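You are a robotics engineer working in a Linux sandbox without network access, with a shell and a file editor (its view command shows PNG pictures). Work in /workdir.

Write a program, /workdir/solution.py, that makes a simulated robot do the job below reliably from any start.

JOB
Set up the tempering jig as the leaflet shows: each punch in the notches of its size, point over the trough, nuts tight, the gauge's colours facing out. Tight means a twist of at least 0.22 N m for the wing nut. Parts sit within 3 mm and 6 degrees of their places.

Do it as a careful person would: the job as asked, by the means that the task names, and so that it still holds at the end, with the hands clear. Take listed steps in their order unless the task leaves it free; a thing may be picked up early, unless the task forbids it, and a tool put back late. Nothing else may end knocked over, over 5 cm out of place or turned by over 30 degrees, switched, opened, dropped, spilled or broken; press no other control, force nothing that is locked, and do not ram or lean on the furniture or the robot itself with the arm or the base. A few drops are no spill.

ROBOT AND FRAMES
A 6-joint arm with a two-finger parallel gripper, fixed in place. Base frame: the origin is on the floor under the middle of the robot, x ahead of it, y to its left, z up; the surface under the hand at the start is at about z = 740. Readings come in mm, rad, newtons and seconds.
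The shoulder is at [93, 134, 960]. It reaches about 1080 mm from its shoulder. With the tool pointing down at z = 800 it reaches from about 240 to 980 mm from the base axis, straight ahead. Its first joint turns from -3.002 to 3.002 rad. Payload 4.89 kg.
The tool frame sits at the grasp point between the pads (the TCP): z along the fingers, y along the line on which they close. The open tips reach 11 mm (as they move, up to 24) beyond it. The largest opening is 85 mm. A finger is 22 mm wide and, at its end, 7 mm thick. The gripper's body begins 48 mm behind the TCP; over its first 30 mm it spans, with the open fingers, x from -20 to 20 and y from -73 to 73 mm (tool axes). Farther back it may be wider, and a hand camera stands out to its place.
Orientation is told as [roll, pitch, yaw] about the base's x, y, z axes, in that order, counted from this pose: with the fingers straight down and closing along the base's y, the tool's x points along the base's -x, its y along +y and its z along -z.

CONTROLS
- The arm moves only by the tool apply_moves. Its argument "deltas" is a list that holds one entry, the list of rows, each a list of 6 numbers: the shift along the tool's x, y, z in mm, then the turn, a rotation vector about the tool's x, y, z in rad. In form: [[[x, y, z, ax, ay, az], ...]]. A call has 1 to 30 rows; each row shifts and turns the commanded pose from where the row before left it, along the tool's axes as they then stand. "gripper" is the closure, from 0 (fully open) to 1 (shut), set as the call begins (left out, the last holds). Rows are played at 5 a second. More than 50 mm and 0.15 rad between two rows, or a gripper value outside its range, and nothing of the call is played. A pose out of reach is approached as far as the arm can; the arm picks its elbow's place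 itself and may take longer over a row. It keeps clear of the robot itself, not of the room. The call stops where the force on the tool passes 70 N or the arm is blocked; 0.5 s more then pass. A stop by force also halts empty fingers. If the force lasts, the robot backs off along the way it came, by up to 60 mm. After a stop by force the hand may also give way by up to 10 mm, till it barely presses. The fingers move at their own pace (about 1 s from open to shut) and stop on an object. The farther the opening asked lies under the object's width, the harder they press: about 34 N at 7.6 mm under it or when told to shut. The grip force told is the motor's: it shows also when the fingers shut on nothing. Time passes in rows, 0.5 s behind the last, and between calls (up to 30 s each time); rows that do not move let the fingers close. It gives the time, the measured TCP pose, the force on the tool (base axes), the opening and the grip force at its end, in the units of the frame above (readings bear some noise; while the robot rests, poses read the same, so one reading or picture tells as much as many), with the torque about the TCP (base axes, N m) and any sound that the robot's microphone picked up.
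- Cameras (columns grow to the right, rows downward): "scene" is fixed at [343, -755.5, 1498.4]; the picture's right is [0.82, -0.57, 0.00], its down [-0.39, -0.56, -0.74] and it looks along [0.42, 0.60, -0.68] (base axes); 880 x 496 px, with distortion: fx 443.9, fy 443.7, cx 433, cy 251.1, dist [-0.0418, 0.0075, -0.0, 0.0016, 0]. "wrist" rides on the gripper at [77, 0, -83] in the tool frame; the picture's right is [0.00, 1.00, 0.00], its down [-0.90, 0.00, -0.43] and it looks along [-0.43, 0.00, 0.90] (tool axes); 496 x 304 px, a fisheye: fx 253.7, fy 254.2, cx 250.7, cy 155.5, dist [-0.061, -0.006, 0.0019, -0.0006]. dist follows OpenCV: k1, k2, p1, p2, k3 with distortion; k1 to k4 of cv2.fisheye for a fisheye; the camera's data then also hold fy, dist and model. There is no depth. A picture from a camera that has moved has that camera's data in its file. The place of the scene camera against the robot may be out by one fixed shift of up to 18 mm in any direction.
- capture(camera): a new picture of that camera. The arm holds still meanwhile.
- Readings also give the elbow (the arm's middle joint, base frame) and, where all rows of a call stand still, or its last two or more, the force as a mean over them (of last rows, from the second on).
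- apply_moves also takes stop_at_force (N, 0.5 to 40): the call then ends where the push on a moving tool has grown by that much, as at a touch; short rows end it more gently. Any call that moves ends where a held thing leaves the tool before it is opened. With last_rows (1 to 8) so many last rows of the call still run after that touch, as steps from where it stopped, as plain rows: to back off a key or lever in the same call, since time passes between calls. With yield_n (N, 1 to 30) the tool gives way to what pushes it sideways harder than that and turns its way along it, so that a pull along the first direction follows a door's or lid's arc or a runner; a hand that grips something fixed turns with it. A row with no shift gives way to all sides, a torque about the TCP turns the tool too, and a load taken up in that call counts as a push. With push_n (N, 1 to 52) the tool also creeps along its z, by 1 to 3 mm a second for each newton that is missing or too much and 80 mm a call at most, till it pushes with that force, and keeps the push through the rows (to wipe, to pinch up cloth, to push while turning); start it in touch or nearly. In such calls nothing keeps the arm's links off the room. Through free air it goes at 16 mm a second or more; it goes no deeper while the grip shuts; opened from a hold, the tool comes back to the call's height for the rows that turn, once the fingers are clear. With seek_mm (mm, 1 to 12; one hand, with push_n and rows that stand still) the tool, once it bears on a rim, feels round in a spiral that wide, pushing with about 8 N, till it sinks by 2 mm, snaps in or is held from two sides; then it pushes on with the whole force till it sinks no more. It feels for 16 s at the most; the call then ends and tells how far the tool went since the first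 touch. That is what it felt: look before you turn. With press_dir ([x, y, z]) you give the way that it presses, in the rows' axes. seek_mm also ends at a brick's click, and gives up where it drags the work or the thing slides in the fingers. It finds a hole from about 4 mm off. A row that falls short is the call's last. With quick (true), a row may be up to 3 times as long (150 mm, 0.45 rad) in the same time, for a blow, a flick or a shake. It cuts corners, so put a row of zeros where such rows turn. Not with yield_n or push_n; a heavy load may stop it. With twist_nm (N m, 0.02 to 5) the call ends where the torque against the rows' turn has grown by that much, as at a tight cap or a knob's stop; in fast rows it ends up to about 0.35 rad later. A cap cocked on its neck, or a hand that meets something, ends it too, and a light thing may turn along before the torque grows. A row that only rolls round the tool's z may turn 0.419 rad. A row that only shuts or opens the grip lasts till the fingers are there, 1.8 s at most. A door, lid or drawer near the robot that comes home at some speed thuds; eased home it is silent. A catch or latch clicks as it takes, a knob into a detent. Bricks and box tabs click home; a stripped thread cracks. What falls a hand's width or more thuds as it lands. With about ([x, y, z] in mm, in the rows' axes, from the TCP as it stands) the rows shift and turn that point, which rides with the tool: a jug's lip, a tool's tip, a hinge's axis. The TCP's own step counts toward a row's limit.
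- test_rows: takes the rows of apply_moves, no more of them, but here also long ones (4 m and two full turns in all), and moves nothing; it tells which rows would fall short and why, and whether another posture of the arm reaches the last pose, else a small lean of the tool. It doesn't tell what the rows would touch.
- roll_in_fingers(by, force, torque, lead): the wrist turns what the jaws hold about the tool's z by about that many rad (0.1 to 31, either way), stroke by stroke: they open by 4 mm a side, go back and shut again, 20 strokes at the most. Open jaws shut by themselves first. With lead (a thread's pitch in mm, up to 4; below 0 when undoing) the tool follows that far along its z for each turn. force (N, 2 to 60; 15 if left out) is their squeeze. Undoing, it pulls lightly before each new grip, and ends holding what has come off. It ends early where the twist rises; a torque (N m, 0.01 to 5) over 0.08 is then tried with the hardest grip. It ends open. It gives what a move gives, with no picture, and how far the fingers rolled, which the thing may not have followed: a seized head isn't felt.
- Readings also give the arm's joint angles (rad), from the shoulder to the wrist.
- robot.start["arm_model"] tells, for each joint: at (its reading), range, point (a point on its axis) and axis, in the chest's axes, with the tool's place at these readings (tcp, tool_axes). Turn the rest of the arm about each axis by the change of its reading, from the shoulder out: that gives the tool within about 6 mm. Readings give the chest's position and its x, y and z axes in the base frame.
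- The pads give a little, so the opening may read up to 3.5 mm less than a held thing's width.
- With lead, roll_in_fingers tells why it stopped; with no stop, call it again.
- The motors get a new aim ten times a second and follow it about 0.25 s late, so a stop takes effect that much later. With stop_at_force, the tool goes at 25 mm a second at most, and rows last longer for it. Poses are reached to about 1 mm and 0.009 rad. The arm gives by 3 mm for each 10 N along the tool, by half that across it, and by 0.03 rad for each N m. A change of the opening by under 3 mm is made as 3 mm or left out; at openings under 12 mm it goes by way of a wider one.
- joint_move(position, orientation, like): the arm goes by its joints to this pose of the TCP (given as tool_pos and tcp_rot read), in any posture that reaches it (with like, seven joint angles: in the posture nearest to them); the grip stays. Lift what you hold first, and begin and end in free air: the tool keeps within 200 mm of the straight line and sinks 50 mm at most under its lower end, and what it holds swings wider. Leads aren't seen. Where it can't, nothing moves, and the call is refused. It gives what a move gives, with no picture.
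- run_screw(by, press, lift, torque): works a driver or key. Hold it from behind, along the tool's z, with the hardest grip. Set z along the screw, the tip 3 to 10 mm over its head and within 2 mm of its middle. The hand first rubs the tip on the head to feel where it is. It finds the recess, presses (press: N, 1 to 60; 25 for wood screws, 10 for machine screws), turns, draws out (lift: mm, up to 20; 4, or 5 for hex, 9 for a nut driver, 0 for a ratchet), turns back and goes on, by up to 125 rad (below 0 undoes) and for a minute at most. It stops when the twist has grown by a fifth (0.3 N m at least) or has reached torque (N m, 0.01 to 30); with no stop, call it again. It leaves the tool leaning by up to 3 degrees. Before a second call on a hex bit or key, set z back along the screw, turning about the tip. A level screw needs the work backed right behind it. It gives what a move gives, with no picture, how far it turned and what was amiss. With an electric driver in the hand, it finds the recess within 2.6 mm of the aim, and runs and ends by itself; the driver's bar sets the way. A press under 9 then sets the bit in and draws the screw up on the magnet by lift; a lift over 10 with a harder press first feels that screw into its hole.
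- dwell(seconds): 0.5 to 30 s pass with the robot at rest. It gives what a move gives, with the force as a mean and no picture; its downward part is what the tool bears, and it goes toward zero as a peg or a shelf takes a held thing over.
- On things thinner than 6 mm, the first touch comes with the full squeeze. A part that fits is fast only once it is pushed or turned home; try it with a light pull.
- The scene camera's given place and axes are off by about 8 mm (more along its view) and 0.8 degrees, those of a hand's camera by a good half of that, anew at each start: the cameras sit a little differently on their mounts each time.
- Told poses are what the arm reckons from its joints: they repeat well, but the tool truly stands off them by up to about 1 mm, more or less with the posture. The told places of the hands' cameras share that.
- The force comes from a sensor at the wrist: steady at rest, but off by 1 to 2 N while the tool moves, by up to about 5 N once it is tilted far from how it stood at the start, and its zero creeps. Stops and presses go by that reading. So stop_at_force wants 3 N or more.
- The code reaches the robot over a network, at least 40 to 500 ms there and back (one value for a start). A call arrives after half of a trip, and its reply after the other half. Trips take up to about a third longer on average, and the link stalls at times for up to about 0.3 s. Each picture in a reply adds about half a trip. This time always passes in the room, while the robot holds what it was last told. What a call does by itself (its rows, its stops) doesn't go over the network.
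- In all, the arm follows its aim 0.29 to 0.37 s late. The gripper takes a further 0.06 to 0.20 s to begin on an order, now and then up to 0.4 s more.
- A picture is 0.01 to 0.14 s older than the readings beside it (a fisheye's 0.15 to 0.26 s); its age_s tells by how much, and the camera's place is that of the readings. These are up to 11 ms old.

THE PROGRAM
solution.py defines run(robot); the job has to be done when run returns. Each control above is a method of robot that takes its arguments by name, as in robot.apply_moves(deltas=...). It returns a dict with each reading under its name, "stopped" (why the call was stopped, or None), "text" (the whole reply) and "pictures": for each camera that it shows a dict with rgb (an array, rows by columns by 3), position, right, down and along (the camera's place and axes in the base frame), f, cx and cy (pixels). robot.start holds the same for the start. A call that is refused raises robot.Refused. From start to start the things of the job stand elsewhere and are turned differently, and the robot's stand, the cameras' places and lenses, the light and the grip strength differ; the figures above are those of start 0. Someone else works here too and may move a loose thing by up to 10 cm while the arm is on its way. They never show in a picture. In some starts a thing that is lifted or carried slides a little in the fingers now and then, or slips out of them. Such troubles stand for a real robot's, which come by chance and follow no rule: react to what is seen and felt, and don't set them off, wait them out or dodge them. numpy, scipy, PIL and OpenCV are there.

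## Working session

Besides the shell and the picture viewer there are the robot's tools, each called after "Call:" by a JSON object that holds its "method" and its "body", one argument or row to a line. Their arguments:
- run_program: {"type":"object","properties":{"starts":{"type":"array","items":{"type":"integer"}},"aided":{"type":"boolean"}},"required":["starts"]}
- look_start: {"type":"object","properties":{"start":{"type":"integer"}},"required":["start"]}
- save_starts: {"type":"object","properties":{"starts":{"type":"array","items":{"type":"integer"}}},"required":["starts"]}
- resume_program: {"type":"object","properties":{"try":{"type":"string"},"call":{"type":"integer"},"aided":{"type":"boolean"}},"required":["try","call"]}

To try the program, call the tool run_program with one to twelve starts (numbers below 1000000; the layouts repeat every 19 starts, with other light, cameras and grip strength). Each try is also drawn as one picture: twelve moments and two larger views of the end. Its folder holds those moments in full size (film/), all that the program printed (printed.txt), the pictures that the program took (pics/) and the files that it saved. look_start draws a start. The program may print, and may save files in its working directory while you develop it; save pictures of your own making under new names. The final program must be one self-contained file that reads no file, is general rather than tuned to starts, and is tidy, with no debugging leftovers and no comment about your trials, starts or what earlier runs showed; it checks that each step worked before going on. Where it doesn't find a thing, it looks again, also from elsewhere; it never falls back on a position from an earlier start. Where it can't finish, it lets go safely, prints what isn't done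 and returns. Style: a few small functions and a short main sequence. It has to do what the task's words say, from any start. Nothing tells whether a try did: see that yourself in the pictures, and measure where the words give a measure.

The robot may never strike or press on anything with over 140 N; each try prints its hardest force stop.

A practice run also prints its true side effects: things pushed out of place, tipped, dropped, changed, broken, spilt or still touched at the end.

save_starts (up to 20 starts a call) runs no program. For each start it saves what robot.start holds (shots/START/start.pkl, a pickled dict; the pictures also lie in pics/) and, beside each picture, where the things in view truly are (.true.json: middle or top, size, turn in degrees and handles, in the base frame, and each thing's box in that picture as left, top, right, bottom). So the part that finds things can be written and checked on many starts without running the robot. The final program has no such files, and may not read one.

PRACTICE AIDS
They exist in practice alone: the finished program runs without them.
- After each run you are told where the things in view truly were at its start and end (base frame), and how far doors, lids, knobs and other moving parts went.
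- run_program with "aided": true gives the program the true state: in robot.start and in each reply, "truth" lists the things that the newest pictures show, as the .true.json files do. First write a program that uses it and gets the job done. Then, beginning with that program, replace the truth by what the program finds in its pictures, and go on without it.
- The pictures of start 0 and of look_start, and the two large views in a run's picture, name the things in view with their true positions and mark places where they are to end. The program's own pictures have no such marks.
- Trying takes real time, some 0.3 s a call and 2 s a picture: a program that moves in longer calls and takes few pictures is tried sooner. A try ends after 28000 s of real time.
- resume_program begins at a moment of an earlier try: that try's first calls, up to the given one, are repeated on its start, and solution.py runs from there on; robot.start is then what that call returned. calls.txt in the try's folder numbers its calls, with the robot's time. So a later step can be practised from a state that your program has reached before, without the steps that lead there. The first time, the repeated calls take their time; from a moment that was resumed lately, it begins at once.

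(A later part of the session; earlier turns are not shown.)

```bash
cd /workdir && cat src/d_parts.py src/e_camera.py
```

```text
# ---------------------------------------------------------------- the jig and its parts
# The jig's origin lies on the table under the plate's middle, x towards its back wall.

TABLE, PLATE = 740.0, 10.0
STUD_X, STUD_Y, STUD_TOP, PIN_X, PIN_Y, PIN_TOP, POST_TOP = 30.0, 135.0, 89.0, 71.8, 131.0, 75.0, 54.3
TROUGH_X, STEEL_X, COPPER_X, GAUGE_X, WALL_X = -42.0, 13.0, 57.0, -87.0, 87.8
COMB_TOP, PUNCH_TOP, BAR_LEVEL = 45.0, 53.0, 53.7
PUNCHES = {'small punch': (16, 120, 95), 'medium punch': (19, 125, 57), 'large punch': (22, 130, 19)}


def jig_shape():
    solids = [box(span(99.2), span(149.3), (0, PLATE)), box((WALL_X, WALL_X + 3.9), span(114.2), (PLATE, 50.3))]
    pockets = ((TROUGH_X, 28.0, 110.8, 12.0, 15.3, 3.2), (STEEL_X, 5.9, 115.3, 11.5, 26.0, 4.0),
               (COPPER_X, 10.4, 115.3, 11.5, 34.1, 4.1), (GAUGE_X, 6.7, 60.6, 7.9, 19.4, 3.6))
    for side in (-1, 1):
        for x, half, end, leg, top, wall in pockets:
            solids.append(box(span(half + wall, x), (side * end, side * (end + wall)), (PLATE, top)))
            solids += [box((x + s * half, x + s * (half + wall)), (side * (end - leg), side * end), (PLATE, top))
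                       for s in (-1, 1)]
        solids += [lathe([(3.9, PLATE), (3.9, STUD_TOP - 1.2), (2.9, STUD_TOP + 0.3)], 14, STUD_X, side * STUD_Y),
                   lathe([(7.7, PLATE), (7.7, POST_TOP)], 14, PIN_X, side * PIN_Y),
                   lathe([(3.4, POST_TOP), (3.4, PIN_TOP - 4), (1.9, PIN_TOP)], 12, PIN_X, side * PIN_Y)]
    return Shape(solids, step=4)


def comb_shape(width, height):
    notches = sorted((side * place, size) for size, _, place in PUNCHES.values() for side in (-1, 1))
    solids, start = [], [(-115, height), (-115, 0)]
    for place, size in notches:
        left, right = span(size / 2 + 0.85, place)
        solids.append(prism(start + [(left, 0), (left, height - 4.3), (left - 1.6, height)], width / 2))
        solids.append(box((left, right), span(width / 2), (0, height - size + PUNCH_TOP - COMB_TOP)))
        start = [(right + 1.6, height), (right, height - 4.3), (right, 0)]
    return Shape(solids + [prism(start + [(115, 0), (115, height)], width / 2)], step=3.5)


def punch_shape(size, length):
    """The origin is the middle of the axis, and the point lies towards x."""
    radius, end, neck = size / 2, length / 2, 0.26 * length
    shank = lathe([(0.7 * radius, -end), (1.082 * radius, 11 - end), (1.082 * radius, neck - 8.7), (radius, neck)], 8)
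    point = lathe([(0.98 * radius, neck), (0.69 * radius, (neck + end) / 2), (0.5, end)], 10)
    return Shape([shank[..., [2, 0, 1]], point[..., [2, 0, 1]]], [(shank[-1][:, [2, 0, 1]], X)], 3)


def trough_shape():
    walls = [box(span(110), span(1.5, side * 25.5), (0, 16.5)) for side in (-1, 1)]
    ends = [box(span(1.5, side * 108.5), span(24), (0, 16.5)) for side in (-1, 1)]
    return Shape(walls + ends + [box(span(107), span(24), (0, 2))], step=4)


def tube_shape(radius, height):
    return Shape([lathe([(radius, 0), (radius, height)], 24)], [(ring(4.0, height, 12), Z), (ring(4.0, 0, 12), -Z)], 2)


def bar_shape():
    return Shape([box(span(150), span(11), (0, 7)), box(span(24.3), span(5.3), (7, 21))],
                 [(ring(4.6, 7, 12, side * STUD_Y), Z) for side in (-1, 1)], 3.5)


def cover_shape():
    holes = [(ring(3.85, 12, 12, side * PIN_Y), Z) for side in (-1, 1)] + [(ring(3.1, 32, 12), Z)]
    return Shape([box(span(145), span(20), (0, 12)), lathe([(9.7, 12), (9.7, 32)])], holes, 3.5)


def nut_shape():
    """The bore lies along z and the wings along x."""
    wing = np.array([(7, 1.8), (11.5, 4), (19.3, 14.5), (19.3, 22), (13, 22), (7, 12.8)])
    return Shape([lathe([(8.5, 0), (8.5, 12.5)], 16)] + [prism(wing * (side, 1), 1.75) for side in (-1, 1)],
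                 [(ring(4.1, 12.5, 12), Z), (ring(4.1, 0, 12), -Z)], 1.5)


def thermometer_shape():
    """The origin is the middle of the dial's face, and the stem lies towards z."""
    return Shape([lathe([(22, 0), (22, 10.8), (8, 13.5)], 28), lathe([(6.5, 13), (6.5, 17.8)], 12),
                  lathe([(2.75, 17.8), (2.75, 54.3), (1.0, 58)], 10)], step=2)


def leaflet_shape():
    sheet = prism([(-85, 0), (44, 264), (46, 263), (-82.7, 0)], 210)
    return Shape([solid[..., [1, 0, 2]] for solid in (sheet, box((-82, 85), span(210), (0, 2)))], step=8)


GREY, RED, YELLOW, PALE = range(4)
UPRIGHT, LEANING, ON_SIDE, STEM_DOWN, UPSIDE_DOWN = (angle * X for angle in (0, 0.85, PI / 2, 2.0, PI))
ON_END = PI / 2 * Y


@dataclass(eq=False)
class Kind:
    """A sort of thing. A rest is a usual way to lie on the table: a turn, how many yaws look alike (0 for all), and
    the height at which its outline shows best. Tumbles are the turns that a fall may add to these. Stops are groups
    of turns in which it can be set down; from a tilted one it drops upright."""
    name: str
    count: int
    shape: Shape
    tint: int
    rests: list
    tumbles: tuple = ()
    stops: tuple = ((UPRIGHT,),)

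    @property
    def family(self):
        """Punches are counted together, since their sizes are told apart only from near."""
        return 'punch' if self.name in PUNCHES else self.name

    @property
    def stage(self):
        """Fixtures are sought first, then the parts from long to small."""
        return 0 if self in FIXTURES else 1 + (self.shape.radius < 100) + (self.shape.radius < 40)

    @property
    def ways_to_lie(self):
        return self.stops + tuple(zip(self.tumbles))

    def resting(self, tip, x, y, yaw, table):
        pose = turn(yaw * Z) @ turn(tip)
        return shift(x, y, table - apply(pose, self.shape.corners)[:, 2].min()) @ pose


JIG = Kind('jig', 1, jig_shape(), GREY, [(UPRIGHT, 1, 8)])
LEAFLET = Kind('leaflet', 1, leaflet_shape(), GREY, [(UPRIGHT, 1, 8)])
RACK = Kind('rack', 1, Shape([box(span(128.5), span(40.4), (0, 39))], step=4), PALE, [(UPRIGHT, 2, 40)])
PICKETS = Kind('pickets', 1, Shape([box(span(110), span(14), (39, 212))], step=6), GREY, [])
BLOCK = Kind('block', 1, Shape([box(span(30.2), span(30.2), (0, 45.4))]), PALE, [(UPRIGHT, 4, 40)])
FIXTURES = [LEAFLET, RACK, BLOCK]
KINDS = {kind.name: kind for kind in (
    Kind('trough', 1, trough_shape(), GREY, [(UPRIGHT, 2, 8)]),
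    Kind('cover', 1, cover_shape(), PALE, [(UPRIGHT, 2, 8)]),
    Kind('bar', 1, bar_shape(), RED, [(UPRIGHT, 2, 8)], (ON_SIDE,), ((UPRIGHT,), (0.72 * X, -0.72 * X))),
    Kind('copper comb', 1, comb_shape(20, 19), RED, [(UPRIGHT, 2, 8)], (ON_SIDE,)),
    Kind('brick', 1, Shape([box(span(115), span(10), (0, 16))], step=3.5), GREY, [(UPRIGHT, 2, 8)], (ON_SIDE,),
         ((UPRIGHT,), (0.72 * X, -0.72 * X))),
    Kind('steel comb', 1, comb_shape(11, 35), GREY, [(UPRIGHT, 2, 24)], (ON_SIDE,)),
    Kind('gauge', 1, Shape([box(span(60), span(6), (0, 27.5))]), GREY, [(UPRIGHT, 2, 24)], (ON_SIDE,),
         ((UPRIGHT,), (ON_END, -ON_END))),
    *(Kind(name, 6, punch_shape(size, length), GREY, [(UPRIGHT, 1, 8)]) for name, (size, length, _) in PUNCHES.items()),
    Kind('thermometer', 1, thermometer_shape(), GREY,
         [(UPRIGHT, 0, 8), (LEANING, 1, 24), (ON_SIDE, 1, 24), (STEM_DOWN, 1, 24)], (),
         ((UPRIGHT,), (ON_SIDE,), (STEM_DOWN,))),
    Kind('nut', 2, nut_shape(), GREY, [(UPRIGHT, 2, 8), (ON_SIDE, 1, 8)], (),
         ((-0.35 * X, 0.35 * X, -0.5 * X, 0.5 * X), (ON_SIDE,))),
    Kind('sleeve', 2, tube_shape(9, 43), GREY, [(UPRIGHT, 0, 40)], (ON_SIDE,)),
    Kind('collar', 2, tube_shape(11.5, 9), YELLOW, [(UPRIGHT, 0, 8)], (ON_SIDE,)))}
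NUT, GAUGE, THERMOMETER = KINDS['nut'], KINDS['gauge'], KINDS['thermometer']


@dataclass(eq=False)
class Thing:
    kind: Kind
    pose: np.ndarray
    merit: float = 0.0
    placed: bool = False

    @property
    def model(self):
        return self.kind.shape, self.pose

    @property
    def middle(self):
        return apply(self.pose, self.kind.shape.middle)


# ---------------------------------------------------------------- camera and edge fitting

ON_TABLE = (8, 8, 0.05, 1e-4, 1e-4, 0.3)
COARSE = (7, 5, 3, 2, 2)
FINE = (4, 3, 2, 2, 2)


@dataclass
class Camera:
    """What is learnt about the wrist camera: a correction of its told place, and the colour it gives the table."""
    mount: np.ndarray = field(default_factory=lambda: np.zeros(6))
    wood: np.ndarray = None


class Picture:
    """A wrist camera picture, with a mask of the pixels that may be used."""

    def __init__(self, shot, tool, opening, camera):
        left, _, right = np.linalg.svd(np.array([shot['right'], shot['down'], shot['along']], float).T)
        self.told = frame(left @ right, shot['position'])
        self.tool, self.opening, self.camera = tool, opening, camera
        self.scale, self.centre = np.array([shot['f'], shot['fy']]), np.array([shot['cx'], shot['cy']])
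        self.lens = np.r_[shot['dist'][::-1], 1]
        self.rgb = shot['rgb']
        self.tones = cv2.GaussianBlur(np.sqrt(self.rgb.astype(np.float32) / 255), (0, 0), 0.6)
        self.usable = self.clear_of_hand()
        self.cache = {}

    @property
    def pose(self):
        return self.told @ nudge(self.camera.mount)

    def project(self, points):
        pose = self.pose
        local = (points - pose[:3, 3]) @ pose[:3, :3]
        off = np.hypot(local[..., 0], local[..., 1])
        angle = np.minimum(np.arctan2(off, local[..., 2]), 1.5)
        stretch = angle * np.polyval(self.lens, angle ** 2) / np.maximum(off, 1e-9)
        return local[..., :2] * stretch[..., None] * self.scale + self.centre

    def clear_of_hand(self):
        usable = np.zeros(self.rgb.shape[:2], np.uint8)
        cv2.circle(usable, tuple(int(c) for c in self.centre), int(0.95 * self.scale[0]), 1, -1)
        usable[:3] = usable[-16:] = usable[:, :3] = usable[:, -3:] = 0
        middles, halves = hand_boxes(self.opening)
        for corners in box_corners(middles[4:], halves[4:] + 1.0):
            outline = cv2.convexHull(self.project(apply(self.tool, corners)).astype(np.int32))
            cv2.fillConvexPoly(usable, outline, 0)
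        return usable

    def silhouette(self, shape, pose):
        mask = np.zeros_like(self.usable)
        for solid in shape.solids:
            edges = [np.linspace(solid, np.roll(solid, 1, axis), 2 + int(shape.radius / 40)) for axis in (0, 1)]
            pixels = self.project(apply(pose, np.reshape(edges, (-1, 3))))
            cv2.fillConvexPoly(mask, cv2.convexHull(np.round(pixels).astype(np.int32)), 1)
        return mask

    def without(self, things):
        """The same picture with the things masked out."""
        rest = copy.copy(self)
        for thing in things:
            if self.shows(self.project(apply(thing.pose, thing.kind.shape.points[::9]))).any():
                rest.usable = rest.usable & ~cv2.dilate(self.silhouette(*thing.model), np.ones((3, 3)))
        return rest

    def sample(self, image, pixels, blend=cv2.INTER_LINEAR):
        pixels = np.atleast_3d(pixels.T).T.astype(np.float32) if pixels.ndim == 2 else pixels.astype(np.float32)
        return cv2.remap(image, pixels[..., 0], pixels[..., 1], blend)

    def shows(self, pixels):
        u, v = np.moveaxis(np.round(pixels).astype(int), -1, 0)
        return self.usable[np.clip(v, 0, self.usable.shape[0] - 1), np.clip(u, 0, self.usable.shape[1] - 1)] > 0


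def unhidden(points, eye, others):
    """Which points no other (shape, pose) hides from the eye."""
    free, sight = np.ones(len(points), bool), unit(points - eye)
    for shape, pose in others:
        offset = apply(pose, shape.middle) - eye
        near = free & (offset @ offset - (sight @ offset) ** 2 < shape.radius ** 2)
        if near.any():
            back = inverse(pose)
            free[near] = ~shape.hides(apply(back, points[near]), apply(back, eye))
    return free


def visible_edges(picture, shape, pose, others):
    """Indices of a shape's edge points that the picture shows, and which of them are on outlines."""
    eye = picture.pose[:3, 3]
    index, outline = shape.facing(apply(inverse(pose), eye))
    points = apply(pose, shape.points[index])
    keep = picture.shows(picture.project(points))
    keep[keep] = unhidden(points[keep], eye, [(shape, pose), *others])
    return index[keep], outline[keep]


def common_slide(slopes, across, slide):
    """The offsets across the edges that belong to the one shift in the picture with most edge strength."""
    offsets = grid((span(slide), span(slide)), 1.0).reshape(-1, 2) @ across[::2].T
    columns = np.clip(np.round(2 * offsets).astype(int) + slopes.shape[1] // 2, 0, slopes.shape[1] - 1)
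    best = slopes[::2][np.arange(offsets.shape[1]), columns].sum(1).argmax()
    return across @ grid((span(slide), span(slide)), 1.0).reshape(-1, 2)[best]


def match_edges(picture, shape, pose, index, reach, slide=0):
    """Seeks a picture edge across each model edge, within reach of a common slide (both in pixels). Gives the points,
    their pixels per mm, offsets and strengths."""
    points, tangents = apply(pose, shape.points[index]), shape.tangents[index] @ pose[:3, :3].T
    sideways = unit(np.cross(points - picture.pose[:3, 3], tangents))
    pixels, ahead, aside = picture.project(np.stack([points, points + 0.5 * tangents, points + sideways]))
    along = unit(ahead - pixels)
    across = along @ np.array([[0.0, 1.0], [-1.0, 0.0]])
    steps = np.arange(-reach - slide - 1, reach + slide + 1.01, 0.5)
    scan = pixels[:, None] + steps[:, None] * across[:, None]
    profile = sum(picture.sample(picture.tones, scan + k * along[:, None], cv2.INTER_CUBIC) for k in (-1.2, 0, 1.2)) / 3
    slope = np.linalg.norm(profile[:, 2:] - profile[:, :-2], axis=2)
    merit = np.sqrt(np.minimum(slope[:, 1:-1], 0.08)) * picture.shows(scan[:, 2:-2])
    expected = common_slide(merit, across, slide)[:, None] if slide else 0
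    merit *= (slope[:, 1:-1] >= slope[:, 2:]) & (slope[:, 1:-1] > slope[:, :-2]) & (abs(steps[2:-2] - expected) < reach)
    best, rows = (merit * np.exp(-2 * ((steps[2:-2] - expected) / reach) ** 2)).argmax(1), np.arange(len(points))
    before, top, after = slope[rows, best], slope[rows, best + 1], slope[rows, best + 2]
    offsets = steps[best + 2] + 0.25 * np.clip((before - after) / np.minimum(before - 2 * top + after, -1e-6), -2, 2)
    strength = np.clip((top - 0.012) / 0.03, 0, 1) * (merit.max(1) > 0)
    return points, sideways * ((aside - pixels) * across).sum(1, keepdims=True), offsets, strength


def motion_rows(points, gains, pose):
    """How far edge points move in the picture for a shift and a turn in the axes of a pose."""
    return np.c_[gains @ pose[:3, :3], np.cross(points - pose[:3, 3], gains) @ pose[:3, :3]]


def robust_step(rows, offsets, strength, reach, spread, moved):
    """A least squares step that discounts stray matches and keeps the whole change within the prior spread."""
    step, prior = np.zeros(len(spread)), 1 / np.square(spread)
    for _ in range(6):
        weights = strength / (1 + (4 * (rows @ step - offsets) / reach) ** 2) / reach ** 2
        step = np.linalg.solve(rows.T @ (rows * weights[:, None]) + np.diag(prior),
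                               rows.T @ (weights * offsets) - prior * moved)
    return step


def fit(shape, pose, pictures, spread=ON_TABLE, reaches=FINE, others=(), axes=None):
    """Moves a shape onto its edges in the pictures. Gives its pose and the share of its outline that is there."""
    axes = np.eye(3) if axes is None else axes
    moved = np.zeros(6)
    for count, reach in enumerate(reaches):
        if count % 2 == 0:
            seen = [(picture, *visible_edges(picture, shape, pose, others)) for picture in pictures]
            seen = [view for view in seen if len(view[1])]
        if sum(len(index) for _, index, _ in seen) < 10:
            return pose, 0.0
        matches = [match_edges(picture, shape, pose, index, reach) for picture, index, _ in seen]
        points, gains, offsets, strength = map(np.concatenate, zip(*matches))
        pivot = frame(axes, apply(pose, shape.middle))
        rows = motion_rows(points, gains, pivot)
        step = robust_step(rows, offsets, strength, reach, spread, moved)
        moved = moved + step
        pose = pivot @ nudge(step) @ inverse(pivot) @ pose
    sway = (np.linalg.solve(rows.T @ rows + np.diag(1 / np.square(spread)), rows.T).T * rows).sum(1)
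    weights = np.where(np.concatenate([outline for _, _, outline in seen]), 1.0, 0.3) * (sway + sway.mean())
    return pose, np.average(strength * np.exp(-(rows @ step - offsets) ** 2), weights=weights)


def calibrate(shape, pose, pictures, others=()):
    """Fits the camera's mount along with a fixed shape seen from all round. Gives the shape's pose."""
    mount, moved = pictures[0].camera.mount, np.zeros(12)
    spread = np.array([8, 8, 8, 0.015, 0.015, 0.015, 10, 10, 2, 0.002, 0.002, 0.05])
    for reach, slide in ((3, 18), (3, 10), (3, 6), (3, 0), (3, 0), (2, 0), (2, 0)):
        blocks = []
        for picture in pictures:
            index, _ = visible_edges(picture, shape, pose, others)
            points, gains, offsets, strength = match_edges(picture, shape, pose, index, reach, slide)
            blocks.append((np.c_[-motion_rows(points, gains, picture.pose), motion_rows(points, gains, pose)],
                           offsets, strength))
        step = robust_step(*map(np.concatenate, zip(*blocks)), reach + slide / 2, spread, moved)
        moved += step
        mount += step[:6]
        pose = pose @ nudge(step[6:])
    return pose


def contours(tones):
    """Per pixel, the steepest change in any colour, as a vector that is about one long on the crest of an edge."""
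    slopes = np.stack([cv2.Sobel(tones, -1, *order) / 4 for order in ((1, 0), (0, 1))], -1)
    steepest = np.take_along_axis(slopes, np.linalg.norm(slopes, axis=3).argmax(2)[..., None, None], 2)[:, :, 0]
    return steepest / (ndimage.maximum_filter(np.linalg.norm(steepest, axis=2), 5)[..., None] + 0.03)


def track_slide(shape, held, before, after):
    """Compares two pictures of a held shape. Gives the motion along the pads that lays the first one's contours onto
    the second one's, as a pose in tool axes, and how much better that matches than no motion."""
    first, second = contours(before.tones), contours(after.tones) * after.usable[..., None]
    edges = apply(held, shape.points[visible_edges(before, shape, before.tool @ held, ())[0]])
    inside = cv2.dilate(before.silhouette(shape, before.tool @ held), np.ones((3, 3))) & before.usable & after.usable
    pixels = np.argwhere(inside & (np.linalg.norm(first, axis=2) > 0.45))[:, ::-1]
    if len(pixels) < 30 or len(edges) < 10:
        return np.eye(4), 0.0
    marks = first[pixels[:, 1], pixels[:, 0]]
    chosen = np.concatenate([np.flatnonzero(group)[::1 + group.sum() // 200]
                             for group in (abs(unit(marks)[:, 1]) > 0.5, abs(unit(marks)[:, 1]) <= 0.5)])
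    pixels, marks = pixels[chosen], marks[chosen]
    points = edges[cKDTree(before.project(apply(before.tool, edges))).query(pixels)[1]]
    pivot = shift(z=tip_length(before.opening) - 5)

    def motion(slide):
        return pivot @ nudge(np.array([slide[0], 0, slide[1], 0, slide[2], 0])) @ inverse(pivot)

    def match(slides):
        places = before.project(np.array([apply(before.tool @ motion(slide), points) for slide in slides]))
        found = after.sample(second, pixels + places - before.project(apply(before.tool, points)))
        return np.mean((found * marks).sum(2) ** 2, 1) - 2e-5 * np.square(slides / (1, 1, 0.02)).sum(1)

    steps = np.array([1.0, 1.5, 1.5 / max(shape.radius, 30)])
    slides = np.mgrid[-10:11, -2:8, -7:8].reshape(3, -1).T * steps
    for _ in range(3):
        steps /= 2
        slides = slides[np.argsort(-match(slides))[:12], None] + np.mgrid[-1:2, -1:2, -1:2].reshape(3, -1).T * steps
        slides = slides.reshape(-1, 3)
    scores = match(slides)
    return motion(slides[scores.argmax()]), scores.max() / match(np.zeros((1, 3)))[0]
```

```bash
cd /workdir && cat src/f_finding.py src/f_strays.py
```

```text
# ---------------------------------------------------------------- finding things

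AREA, CELL = ((180, 1140), (-900, 640)), 2.0
WOBBLES = {NUT: (8, 8, 0.3, 0.3, 0.03, 0.3), THERMOMETER: (8, 8, 3, 0.15, 0.15, 0.3)}


def ramp(values, low, high):
    return np.clip((values - low) / (high - low), 0, 1)


def colours(picture):
    """Per pixel, lightness, warmth and greenness on a log scale."""
    red, green, blue = cv2.split(np.log(cv2.GaussianBlur(picture.rgb.astype(np.float32), (0, 0), 0.8) + 6))
    return np.dstack([(red + green + blue) / 3, red - blue, green - (red + blue) / 2])


def commonest_wood(pictures):
    pixels = np.concatenate([colours(picture)[::4, ::4][picture.usable[::4, ::4] > 0] for picture in pictures])
    pixels = pixels[pixels[:, 0] > np.median(pixels[:, 0]) - 0.3]
    return np.median(pixels[pixels[:, 1] > np.percentile(pixels[:, 1], 75) - 0.12], 0)


def tints(picture):
    """Per pixel, how much it is grey, red, yellow or pale wood, judged against the table round it."""
    if 'tints' not in picture.cache:
        colour, wood, usable = colours(picture), picture.camera.wood, picture.clear_of_hand()[::4, ::4]
        small = cv2.GaussianBlur(colour, (0, 0), 1.2)[::4, ::4]
        weight = usable * np.exp(-np.square((small - wood) / (0.9, 0.12, 0.05)).sum(2))
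        for _ in range(4):
            total = cv2.GaussianBlur(np.dstack([small, 1 + 0 * weight]) * weight[..., None], (0, 0), 8)
            local = (total[..., :3] + 1e-3 * wood) / (total[..., 3:] + 1e-3)
            local = np.clip(local, wood - (2, 0.07, 0.03), wood + (2, 0.1, 0.03))
            change = small - local
            change[..., 0] = np.maximum(change[..., 0], -0.3 * change[..., 0])
            weight = usable * np.exp(-np.square(change / (0.2, 0.12, 0.04)).sum(2))
        light, warm, leaf = cv2.split(colour - cv2.resize(local, colour.shape[1::-1]).astype(np.float32))
        grey = ramp(-warm, 0.1, 0.25)
        picture.cache['tints'] = np.dstack([
            grey, ramp(warm, 0.1, 0.3) * ramp(-leaf, 0.01, 0.06),
            np.maximum(ramp(leaf, 0.04, 0.1), ramp(light, 0.25, 0.5) * grey),
            ramp(light, 0.12, 0.3) * ramp(leaf, -0.06, -0.03)]).astype(np.float32)
    return picture.cache['tints']


def tint_map(pictures, area, height):
    """The pictures' tints laid onto a level plane and blended; near views count most."""
    places = grid(area, CELL)
    points = np.dstack([places, np.full(places.shape[:2], height)])
    total, weights = 0, 1e-4
    for picture in pictures:
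        pixels = picture.project(points)
        weight = picture.shows(pixels) * (200 / np.linalg.norm(points - picture.pose[:3, 3], axis=2)) ** 6
        total, weights = total + picture.sample(tints(picture), pixels) * weight[..., None], weights + weight
    return (total / weights[..., None]).astype(np.float32)


class Table:
    """The table's height, and its outline round the largest stretch of bare wood."""

    def __init__(self, pictures, height):
        self.height = height
        labels, _ = ndimage.label(ndimage.binary_opening(tint_map(pictures, AREA, height)[..., GREY] < 0.25, iterations=4))
        self.outline = ConvexHull(grid(AREA, CELL)[labels == 1 + np.bincount(labels.ravel())[1:].argmax()]).equations

    def narrow(self, centre, radius):
        """Leaves only the part of the table round a centre."""
        outward = ring(1, 0, 16)[:, :2]
        self.outline = np.r_[self.outline, np.c_[outward, -radius - outward @ centre[:2]]]

    def bears(self, points, margin=0.0):
        return (points[..., :2] @ self.outline[:, :2].T + self.outline[:, 2]).max(-1) < -margin


def footprint(kind, pose):
    """A filter that answers to the kind's footprint with bare table round it."""
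    solids = [apply(pose, solid.reshape(-1, 3))[:, :2] / CELL for solid in kind.shape.solids]
    half = np.ceil(np.max([abs(solid).max(0) for solid in solids], 0)).astype(int) + 6
    inside = np.zeros(4 * (2 * half + 1), np.uint8)
    for solid in solids:
        cv2.fillConvexPoly(inside, cv2.convexHull(np.round(4 * (solid + half) + 1.5).astype(np.int32)[:, ::-1]), 1)
    apart = cv2.distanceTransform(1 - inside, cv2.DIST_L2, 3) * CELL / 4
    border = (apart > 2) & (apart < 10)
    weights = (inside / inside.sum() - 0.8 * border / border.sum()).astype(np.float32)
    return cv2.resize(weights, None, fx=0.25, fy=0.25, interpolation=cv2.INTER_AREA) * 16


def guesses(kind, maps, area, table):
    """Poses at which the kind's footprint matches the tint maps best."""
    found, on_table = [], table.bears(grid(area, CELL), 10)
    for rest, alike, level in kind.rests:
        tint = maps[level][..., kind.tint] * (on_table | (kind in FIXTURES))
        count = int(np.clip(PI * kind.shape.radius / 3, 24, 120) / alike) if alike else 1
        yaws = np.arange(count) * 2 * PI / max(alike, 1) / count
        best, index = np.full(tint.shape, -1.0, np.float32), np.zeros(tint.shape, np.uint8)
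        for number, yaw in enumerate(yaws):
            match = cv2.filter2D(tint, -1, footprint(kind, kind.resting(rest, 0, 0, yaw, 0)))
            index[match > best] = number
            best = np.maximum(best, match)
        peaks = np.argwhere((best == ndimage.maximum_filter(best, 9)) & (best > 0.2) & on_table)
        turns = 1 if alike != 1 else 12 if kind.name == 'thermometer' else 2
        for i, j in sorted(peaks, key=lambda peak: -best[tuple(peak)])[:8 if turns > 2 else 20]:
            found += [kind.resting(rest, area[0][0] + i * CELL, area[1][0] + j * CELL,
                                   yaws[index[i, j]] + 2 * PI * k / turns, table.height) for k in range(turns)]
    return found


def nearest_views(pictures, kind, pose, count=4):
    """The pictures that show a thing best."""
    points = apply(pose, kind.shape.points[::7])
    worth = [np.mean(picture.shows(picture.project(points)) / np.linalg.norm(points - picture.pose[:3, 3], axis=1) ** 2)
             for picture in pictures]
    return [pictures[i] for i in np.argsort(worth)[::-1][:count] if worth[i] > 0.3 * max(worth)]


def tint_contrast(kind, pose, pictures):
    """How much more the kind's tint shows on a thing than just outside it."""
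    inner, outer = [], []
    for picture in pictures:
        mask, tint = picture.silhouette(kind.shape, pose), tints(picture)[..., kind.tint]
        border = cv2.dilate(mask, np.ones((9, 9))) - cv2.dilate(mask, np.ones((3, 3)))
        inner.append(tint[mask & picture.usable > 0])
        outer.append(tint[border & picture.usable > 0])
    inner, outer = np.concatenate(inner), np.concatenate(outer)
    return inner.mean() - 0.7 * outer.mean() if len(inner) and len(outer) else 0.0


def level_axes(pose):
    """Level axes with x towards where the pose's z axis leans."""
    return turn(heading(pose[:3, 2]) * Z)[:3, :3]


def judge(kind, pose, pictures, floor, reaches=COARSE):
    """Fits a kind to the pictures from a first guess and rates the result."""
    views = nearest_views(pictures, kind, pose)
    points = apply(pose, kind.shape.points[::7])
    if sum(view.shows(view.project(points)).mean() for view in views) < 0.3 * min(len(pictures), 3):
        return Thing(kind, pose)
    spread = WOBBLES.get(kind, ON_TABLE) if len(views) > 1 else ON_TABLE
    pose, support = fit(kind.shape, pose, views, spread, reaches, (), level_axes(pose))
    afloat = apply(pose, kind.shape.corners)[:, 2].min() - floor
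    return Thing(kind, pose, support * np.sqrt(max(tint_contrast(kind, pose, views), 0)) * np.exp(-(afloat / 7) ** 2))


def polish(thing, pictures, floor):
    """Fits again from guesses shifted along the thing, for as long as that helps."""
    while True:
        best = max((judge(thing.kind, thing.pose @ shift(share * thing.kind.shape.radius), pictures, floor)
                    for share in (-0.15, -0.07, 0, 0.07, 0.15)), key=lambda other: other.merit)
        if best.merit < thing.merit + 0.02:
            return thing
        thing = best


def overlaps(first, second, depth=-1.5):
    if np.linalg.norm(first.middle - second.middle) > first.kind.shape.radius + second.kind.shape.radius:
        return False
    for a, b in ((first, second), (second, first)):
        points = np.r_[a.kind.shape.points[::3], [a.kind.shape.middle]]
        if np.mean(b.kind.shape.depth(apply(inverse(b.pose) @ a.pose, points)) > depth) > 0.12:
            return True
    return False


def find(wanted, pictures, area, table, known, least=0.25):
    """Finds up to the wanted number of each kind in an area of the table, apart from the things that are known."""
    found = []
    for stage in sorted({kind.stage for kind in wanted}):
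        kinds, tried = [kind for kind in wanted if kind.stage == stage], []
        views = [picture.without(known + found) for picture in pictures]
        maps = {level: tint_map(views, area, table.height + level) for level in {r[2] for k in kinds for r in k.rests}}
        for kind in kinds:
            first = sorted((judge(kind, pose, views, table.height) for pose in guesses(kind, maps, area, table)),
                           key=lambda thing: -thing.merit)
            tried += [polish(thing, views, table.height) for thing in first[:4]] + first[4:]
        for thing in sorted(tried, key=lambda thing: -thing.merit):
            room = wanted[thing.kind] > sum(other.kind.family == thing.kind.family for other in found)
            if thing.merit > least and room and not any(overlaps(thing, other) for other in known + found):
                found += [thing] + [Thing(PICKETS, thing.pose, 1.0)] * (thing.kind is RACK)
    return found


def leftovers(pictures, table, known):
    """Places on the table where something shows that is none of the known things, the most marked first."""
    places = grid(AREA, CELL)
    tint = tint_map([picture.without(known) for picture in pictures], AREA, table.height + 10).max(2)
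    marked = ndimage.gaussian_filter(tint * table.bears(places, 20), 5)
    peaks = (marked == ndimage.maximum_filter(marked, 41)) & (marked > 0.2)
    return [np.r_[place, table.height + 10] for place in places[peaks][np.argsort(-marked[peaks])]]


def warming(pose, side, pictures):
    """How much warmer the colours on one long face of the gauge are towards its x axis than away from it."""
    points, changes = apply(pose, np.insert(grid((span(50), (8, 21)), 2.0), 1, 6 * side, 2)), [0.0]
    for picture in pictures:
        pixels = picture.project(points)
        if side * unit(picture.pose[:3, 3] - pose[:3, 3]) @ pose[:3, 1] > 0.3 and picture.shows(pixels).mean() > 0.7:
            cold, warm = np.array_split(picture.sample(colours(picture), pixels)[picture.shows(pixels).all(1), :, 1], 2)
            changes.append(warm.mean() - cold.mean() if warm.size else 0.0)
    return max(changes, key=abs)


def find_jig(pictures):
    """Finds the jig before the camera's mount is known, and corrects the mount roughly."""
    mount, tried = pictures[0].camera.mount, []
    for pose in guesses(JIG, {8: tint_map(pictures, AREA, TABLE + 8)}, AREA, Table(pictures, TABLE))[:6]:
        views = nearest_views(pictures, JIG, pose, 8)
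        mount[:] = 0
        pose = calibrate(JIG.shape, pose, views)
        tried.append((judge(JIG, pose, views, pose[2, 3], FINE), mount.copy()))
    if not tried or max(jig.merit for jig, _ in tried) < 0.25:
        raise Trouble('the jig is not in sight')
    jig, mount[:] = max(tried, key=lambda attempt: attempt[0].merit)
    return jig


# ---------------------------------------------------------------- finding a fallen part, wherever it lies

DIRECTIONS = np.arange(8) * PI / 8
SLOPES = np.array([slope * way for slope in (0, 0.08, 0.17, 0.27, 0.4, 0.6) for way in (X, -X, Y, -Y)])[3:]
ASTRAY = (6, 6, 6, 0.15, 0.15, 0.15)


class Ground:
    """The lie of the land round a place: the height of the known things, and per picture the edges that are none of
    theirs, laid onto the table and sorted by direction."""

    def __init__(self, centre, pictures, known, table):
        self.places = grid((span(400), span(400)), CELL) + centre[:2]
        self.pictures, self.table = pictures, table
        self.known = [thing for thing in known if np.linalg.norm(thing.middle - centre) < 300 + thing.kind.shape.radius]
        self.models = [thing.model for thing in self.known if thing.kind is not PICKETS]
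        self.heights = np.full(self.places.shape[:2], table.height, np.float32)
        solids = [apply(thing.pose, solid.reshape(-1, 3)) for thing in self.known for solid in thing.kind.shape.solids]
        for solid in sorted(solids, key=lambda solid: solid[:, 2].max()):
            cv2.fillConvexPoly(self.heights, cv2.convexHull(np.int32(self.cells(solid)[::-1]).T), solid[:, 2].max())
        self.strays = [self.stray_edges(picture) for picture in pictures]

    def cells(self, points):
        cells = ((points[..., :2] - self.places[0, 0]) / CELL + 0.5).astype(int)
        return tuple(np.moveaxis(np.clip(cells, 0, len(self.places) - 1), -1, 0))

    def behind(self, points, picture):
        """The places on the table that points hide in a picture."""
        eye = picture.pose[:3, 3]
        return eye + (points - eye) * (eye[2] - self.table.height) / np.maximum(eye[2] - points[..., 2:], 1)

    def stray_edges(self, picture):
        pixels = picture.project(np.dstack([self.places, np.full(self.heights.shape, self.table.height)]))
        slopes = contours(picture.sample(picture.tones, pixels)) * picture.shows(pixels)[..., None]
        aligned = unit(slopes) @ np.array([np.cos(DIRECTIONS), -np.sin(DIRECTIONS)])
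        edges = np.linalg.norm(slopes, axis=2, keepdims=True) * aligned ** 12
        explained = np.zeros_like(edges)
        for shape, pose in self.models:
            index, _ = visible_edges(picture, shape, pose, [model for model in self.models if model[1] is not pose])
            places, ahead = (self.behind(apply(pose, shape.points[index] + step * shape.tangents[index]), picture)
                             for step in (0, 1))
            explained[(*self.cells(places), direction_bins(ahead - places))] = 1
        near = ndimage.maximum_filter(edges * (1 - ndimage.maximum_filter(explained, 3, mode='wrap')), (3, 3, 1))
        return np.float32(near - 0.7 * ndimage.uniform_filter(near, (15, 15, 1)))

    def evidence(self, points, tangents):
        """How well stray edges show along points in space; edges of a rare direction count more."""
        bins = direction_bins(tangents)
        weights = np.bincount(bins)[bins] ** -0.5
        found = sum(strays[(*self.cells(self.behind(points, picture)), bins)]
                    for strays, picture in zip(self.strays, self.pictures))
        return found @ weights / weights.sum() / len(self.pictures)

    def settle(self, spots, underside):
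        """The height and slope at which an underside comes to rest over each spot."""
        needed = self.heights[self.cells(spots[:, None] + underside)] - underside[:, 2]
        heights = np.stack([(needed - underside @ slope).max(1) for slope in SLOPES], 1)
        best = (heights + 3 * np.linalg.norm(SLOPES, axis=1)).argmin(1)
        return heights[np.arange(len(spots)), best], SLOPES[best]


def direction_bins(tangents):
    return np.round(np.arctan2(tangents[:, 1], tangents[:, 0]) / DIRECTIONS[1]).astype(int) % len(DIRECTIONS)


def top_edges(shape, pose):
    """Some points on the level edges of a shape that show from above, and their tangents."""
    eye = apply(inverse(pose), apply(pose, shape.middle) + 400 * Z)
    index = shape.facing(eye)[0]
    index = index[~shape.hides(shape.points[index], eye) & (abs(shape.tangents[index] @ pose[2, :3]) < 0.7)]
    bins = direction_bins(shape.tangents[index] @ pose[:3, :3].T)
    index = np.concatenate([index[bins == k][::1 + (bins == k).sum() // 24] for k in set(bins)])
    return apply(pose, shape.points[index]), shape.tangents[index] @ pose[:3, :3].T


def landings(kind, tip, alike, area, ground):
    """The poses, resting on whatever is there, at which the kind's edges match the stray edges best."""
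    rest = kind.resting(tip, 0, 0, 0, 0)
    rest = shift(*-apply(rest, kind.shape.middle)[:2]) @ rest
    (points, tangents), cloud = top_edges(kind.shape, rest), apply(rest, kind.shape.cloud)
    underside = cloud[cloud[:, 2] < 3]
    underside = underside[::1 + len(underside) // 50] * np.r_[np.maximum(0.2, 1 - 4 / abs(cloud).max(0)[:2]), 1]
    squares = grid(area, 3.5)
    spots, tried = np.insert(squares.reshape(-1, 2), 2, 0, 1), []
    for yaw in np.arange(0, 2 * PI / alike, np.clip(4 / kind.shape.radius, 0.04, 0.26)) if alike else [0]:
        spin = turn(yaw * Z)
        heights, slopes = ground.settle(spots, apply(spin, underside))
        rise = heights[:, None] + slopes @ apply(spin, points).T
        scores = ground.evidence(spots[:, None] + apply(spin, points) + rise[..., None] * Z, apply(spin, tangents))
        scores *= heights < ground.table.height + 100
        peaks = np.flatnonzero(scores == ndimage.maximum_filter(scores.reshape(squares.shape[:2]), 5).ravel())
        tried += [(scores[i], shift(*spots[i, :2], heights[i]) @ turn(swing(Z, unit(Z - slopes[i]))) @ spin @ rest)
                  for i in peaks[np.argsort(-scores[peaks])[:3]]]
    poses = []
    for _, pose in sorted(tried, key=lambda attempt: -attempt[0]):
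        if len(poses) < 16 and all(displacement(kind, pose, other) > 6 + 0.1 * kind.shape.radius for other in poses):
            poses.append(pose)
    return poses


def judge_fallen(guess, ground, free=False):
    """Fits a guess, keeping it level where it lies on the bare table unless it is free, and rates the result."""
    kind, floor, cloud = guess.kind, ground.table.height, apply(guess.pose, guess.kind.shape.cloud)
    level = abs(cloud[:, 2].min() - floor) < 1 and ground.heights[ground.cells(cloud)].max() < floor + 1
    spread = WOBBLES.get(kind, ON_TABLE) if level and not free else ASTRAY
    pose, support = fit(*guess.model, ground.pictures, spread, COARSE, ground.models, level_axes(guess.pose))
    thing, cloud = Thing(kind, pose), apply(pose, kind.shape.cloud)
    tint = np.concatenate([tints(picture)[picture.silhouette(*thing.model) & picture.usable > 0, kind.tint]
                           for picture in ground.pictures])
    afloat = max((cloud[:, 2] - ground.heights[ground.cells(cloud)]).min(), floor - cloud[:, 2].min(), 0)
    novelty = ground.evidence(*top_edges(*thing.model))
    thing.parts = support, tint.mean() if len(tint) else 0, afloat, novelty
    if len(tint) and not any(overlaps(thing, other, 1.5) for other in ground.known):
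        thing.merit = support * np.sqrt(tint.mean() * ramp(novelty, 0, 0.25)) * np.exp(-(afloat / 7) ** 2)
    return thing


def jostle(thing, ground):
    """Fits again from guesses scattered round a doubtful fit, for as long as that helps."""
    shape, chance, failures = thing.kind.shape, np.random.default_rng(0), 0
    roll = 0 if thing.kind.name in PUNCHES else 0.25
    while failures < (30 if thing.merit < 0.6 else 6):
        change = chance.normal(0, (0.05 * shape.radius, 4, 4, roll, 5 / shape.radius, 2 / shape.radius))
        pose = thing.pose @ shift(*shape.middle) @ nudge(change) @ shift(*-shape.middle)
        other = judge_fallen(Thing(thing.kind, pose), ground, free=True)
        thing, failures = (other, 0) if other.merit > 1.06 * thing.merit else (thing, failures + 1)
    return thing


def find_fallen(kinds, guesses, area, ground):
    """The best match for one of the kinds, in any of its rests and tumbles or near one of the given things."""
    guesses = guesses + [Thing(kind, pose) for kind in kinds
                         for tip, alike, *_ in kind.rests + [(tip, 1) for tip in kind.tumbles]
                         for pose in landings(kind, tip, alike, area, ground)]
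    tried, rivals = sorted((judge_fallen(guess, ground) for guess in guesses), key=lambda thing: -thing.merit), []
    for thing in tried:
        new = all(thing.kind is not other.kind or displacement(thing.kind, thing.pose, other.pose) > 8 for other in rivals)
        if new and len(rivals) < 3 and thing.merit >= tried[0].merit ** 2 * 1.4 or not rivals:
            rivals.append(thing)
    return max((jostle(thing, ground) for thing in rivals), key=lambda thing: thing.merit)
```

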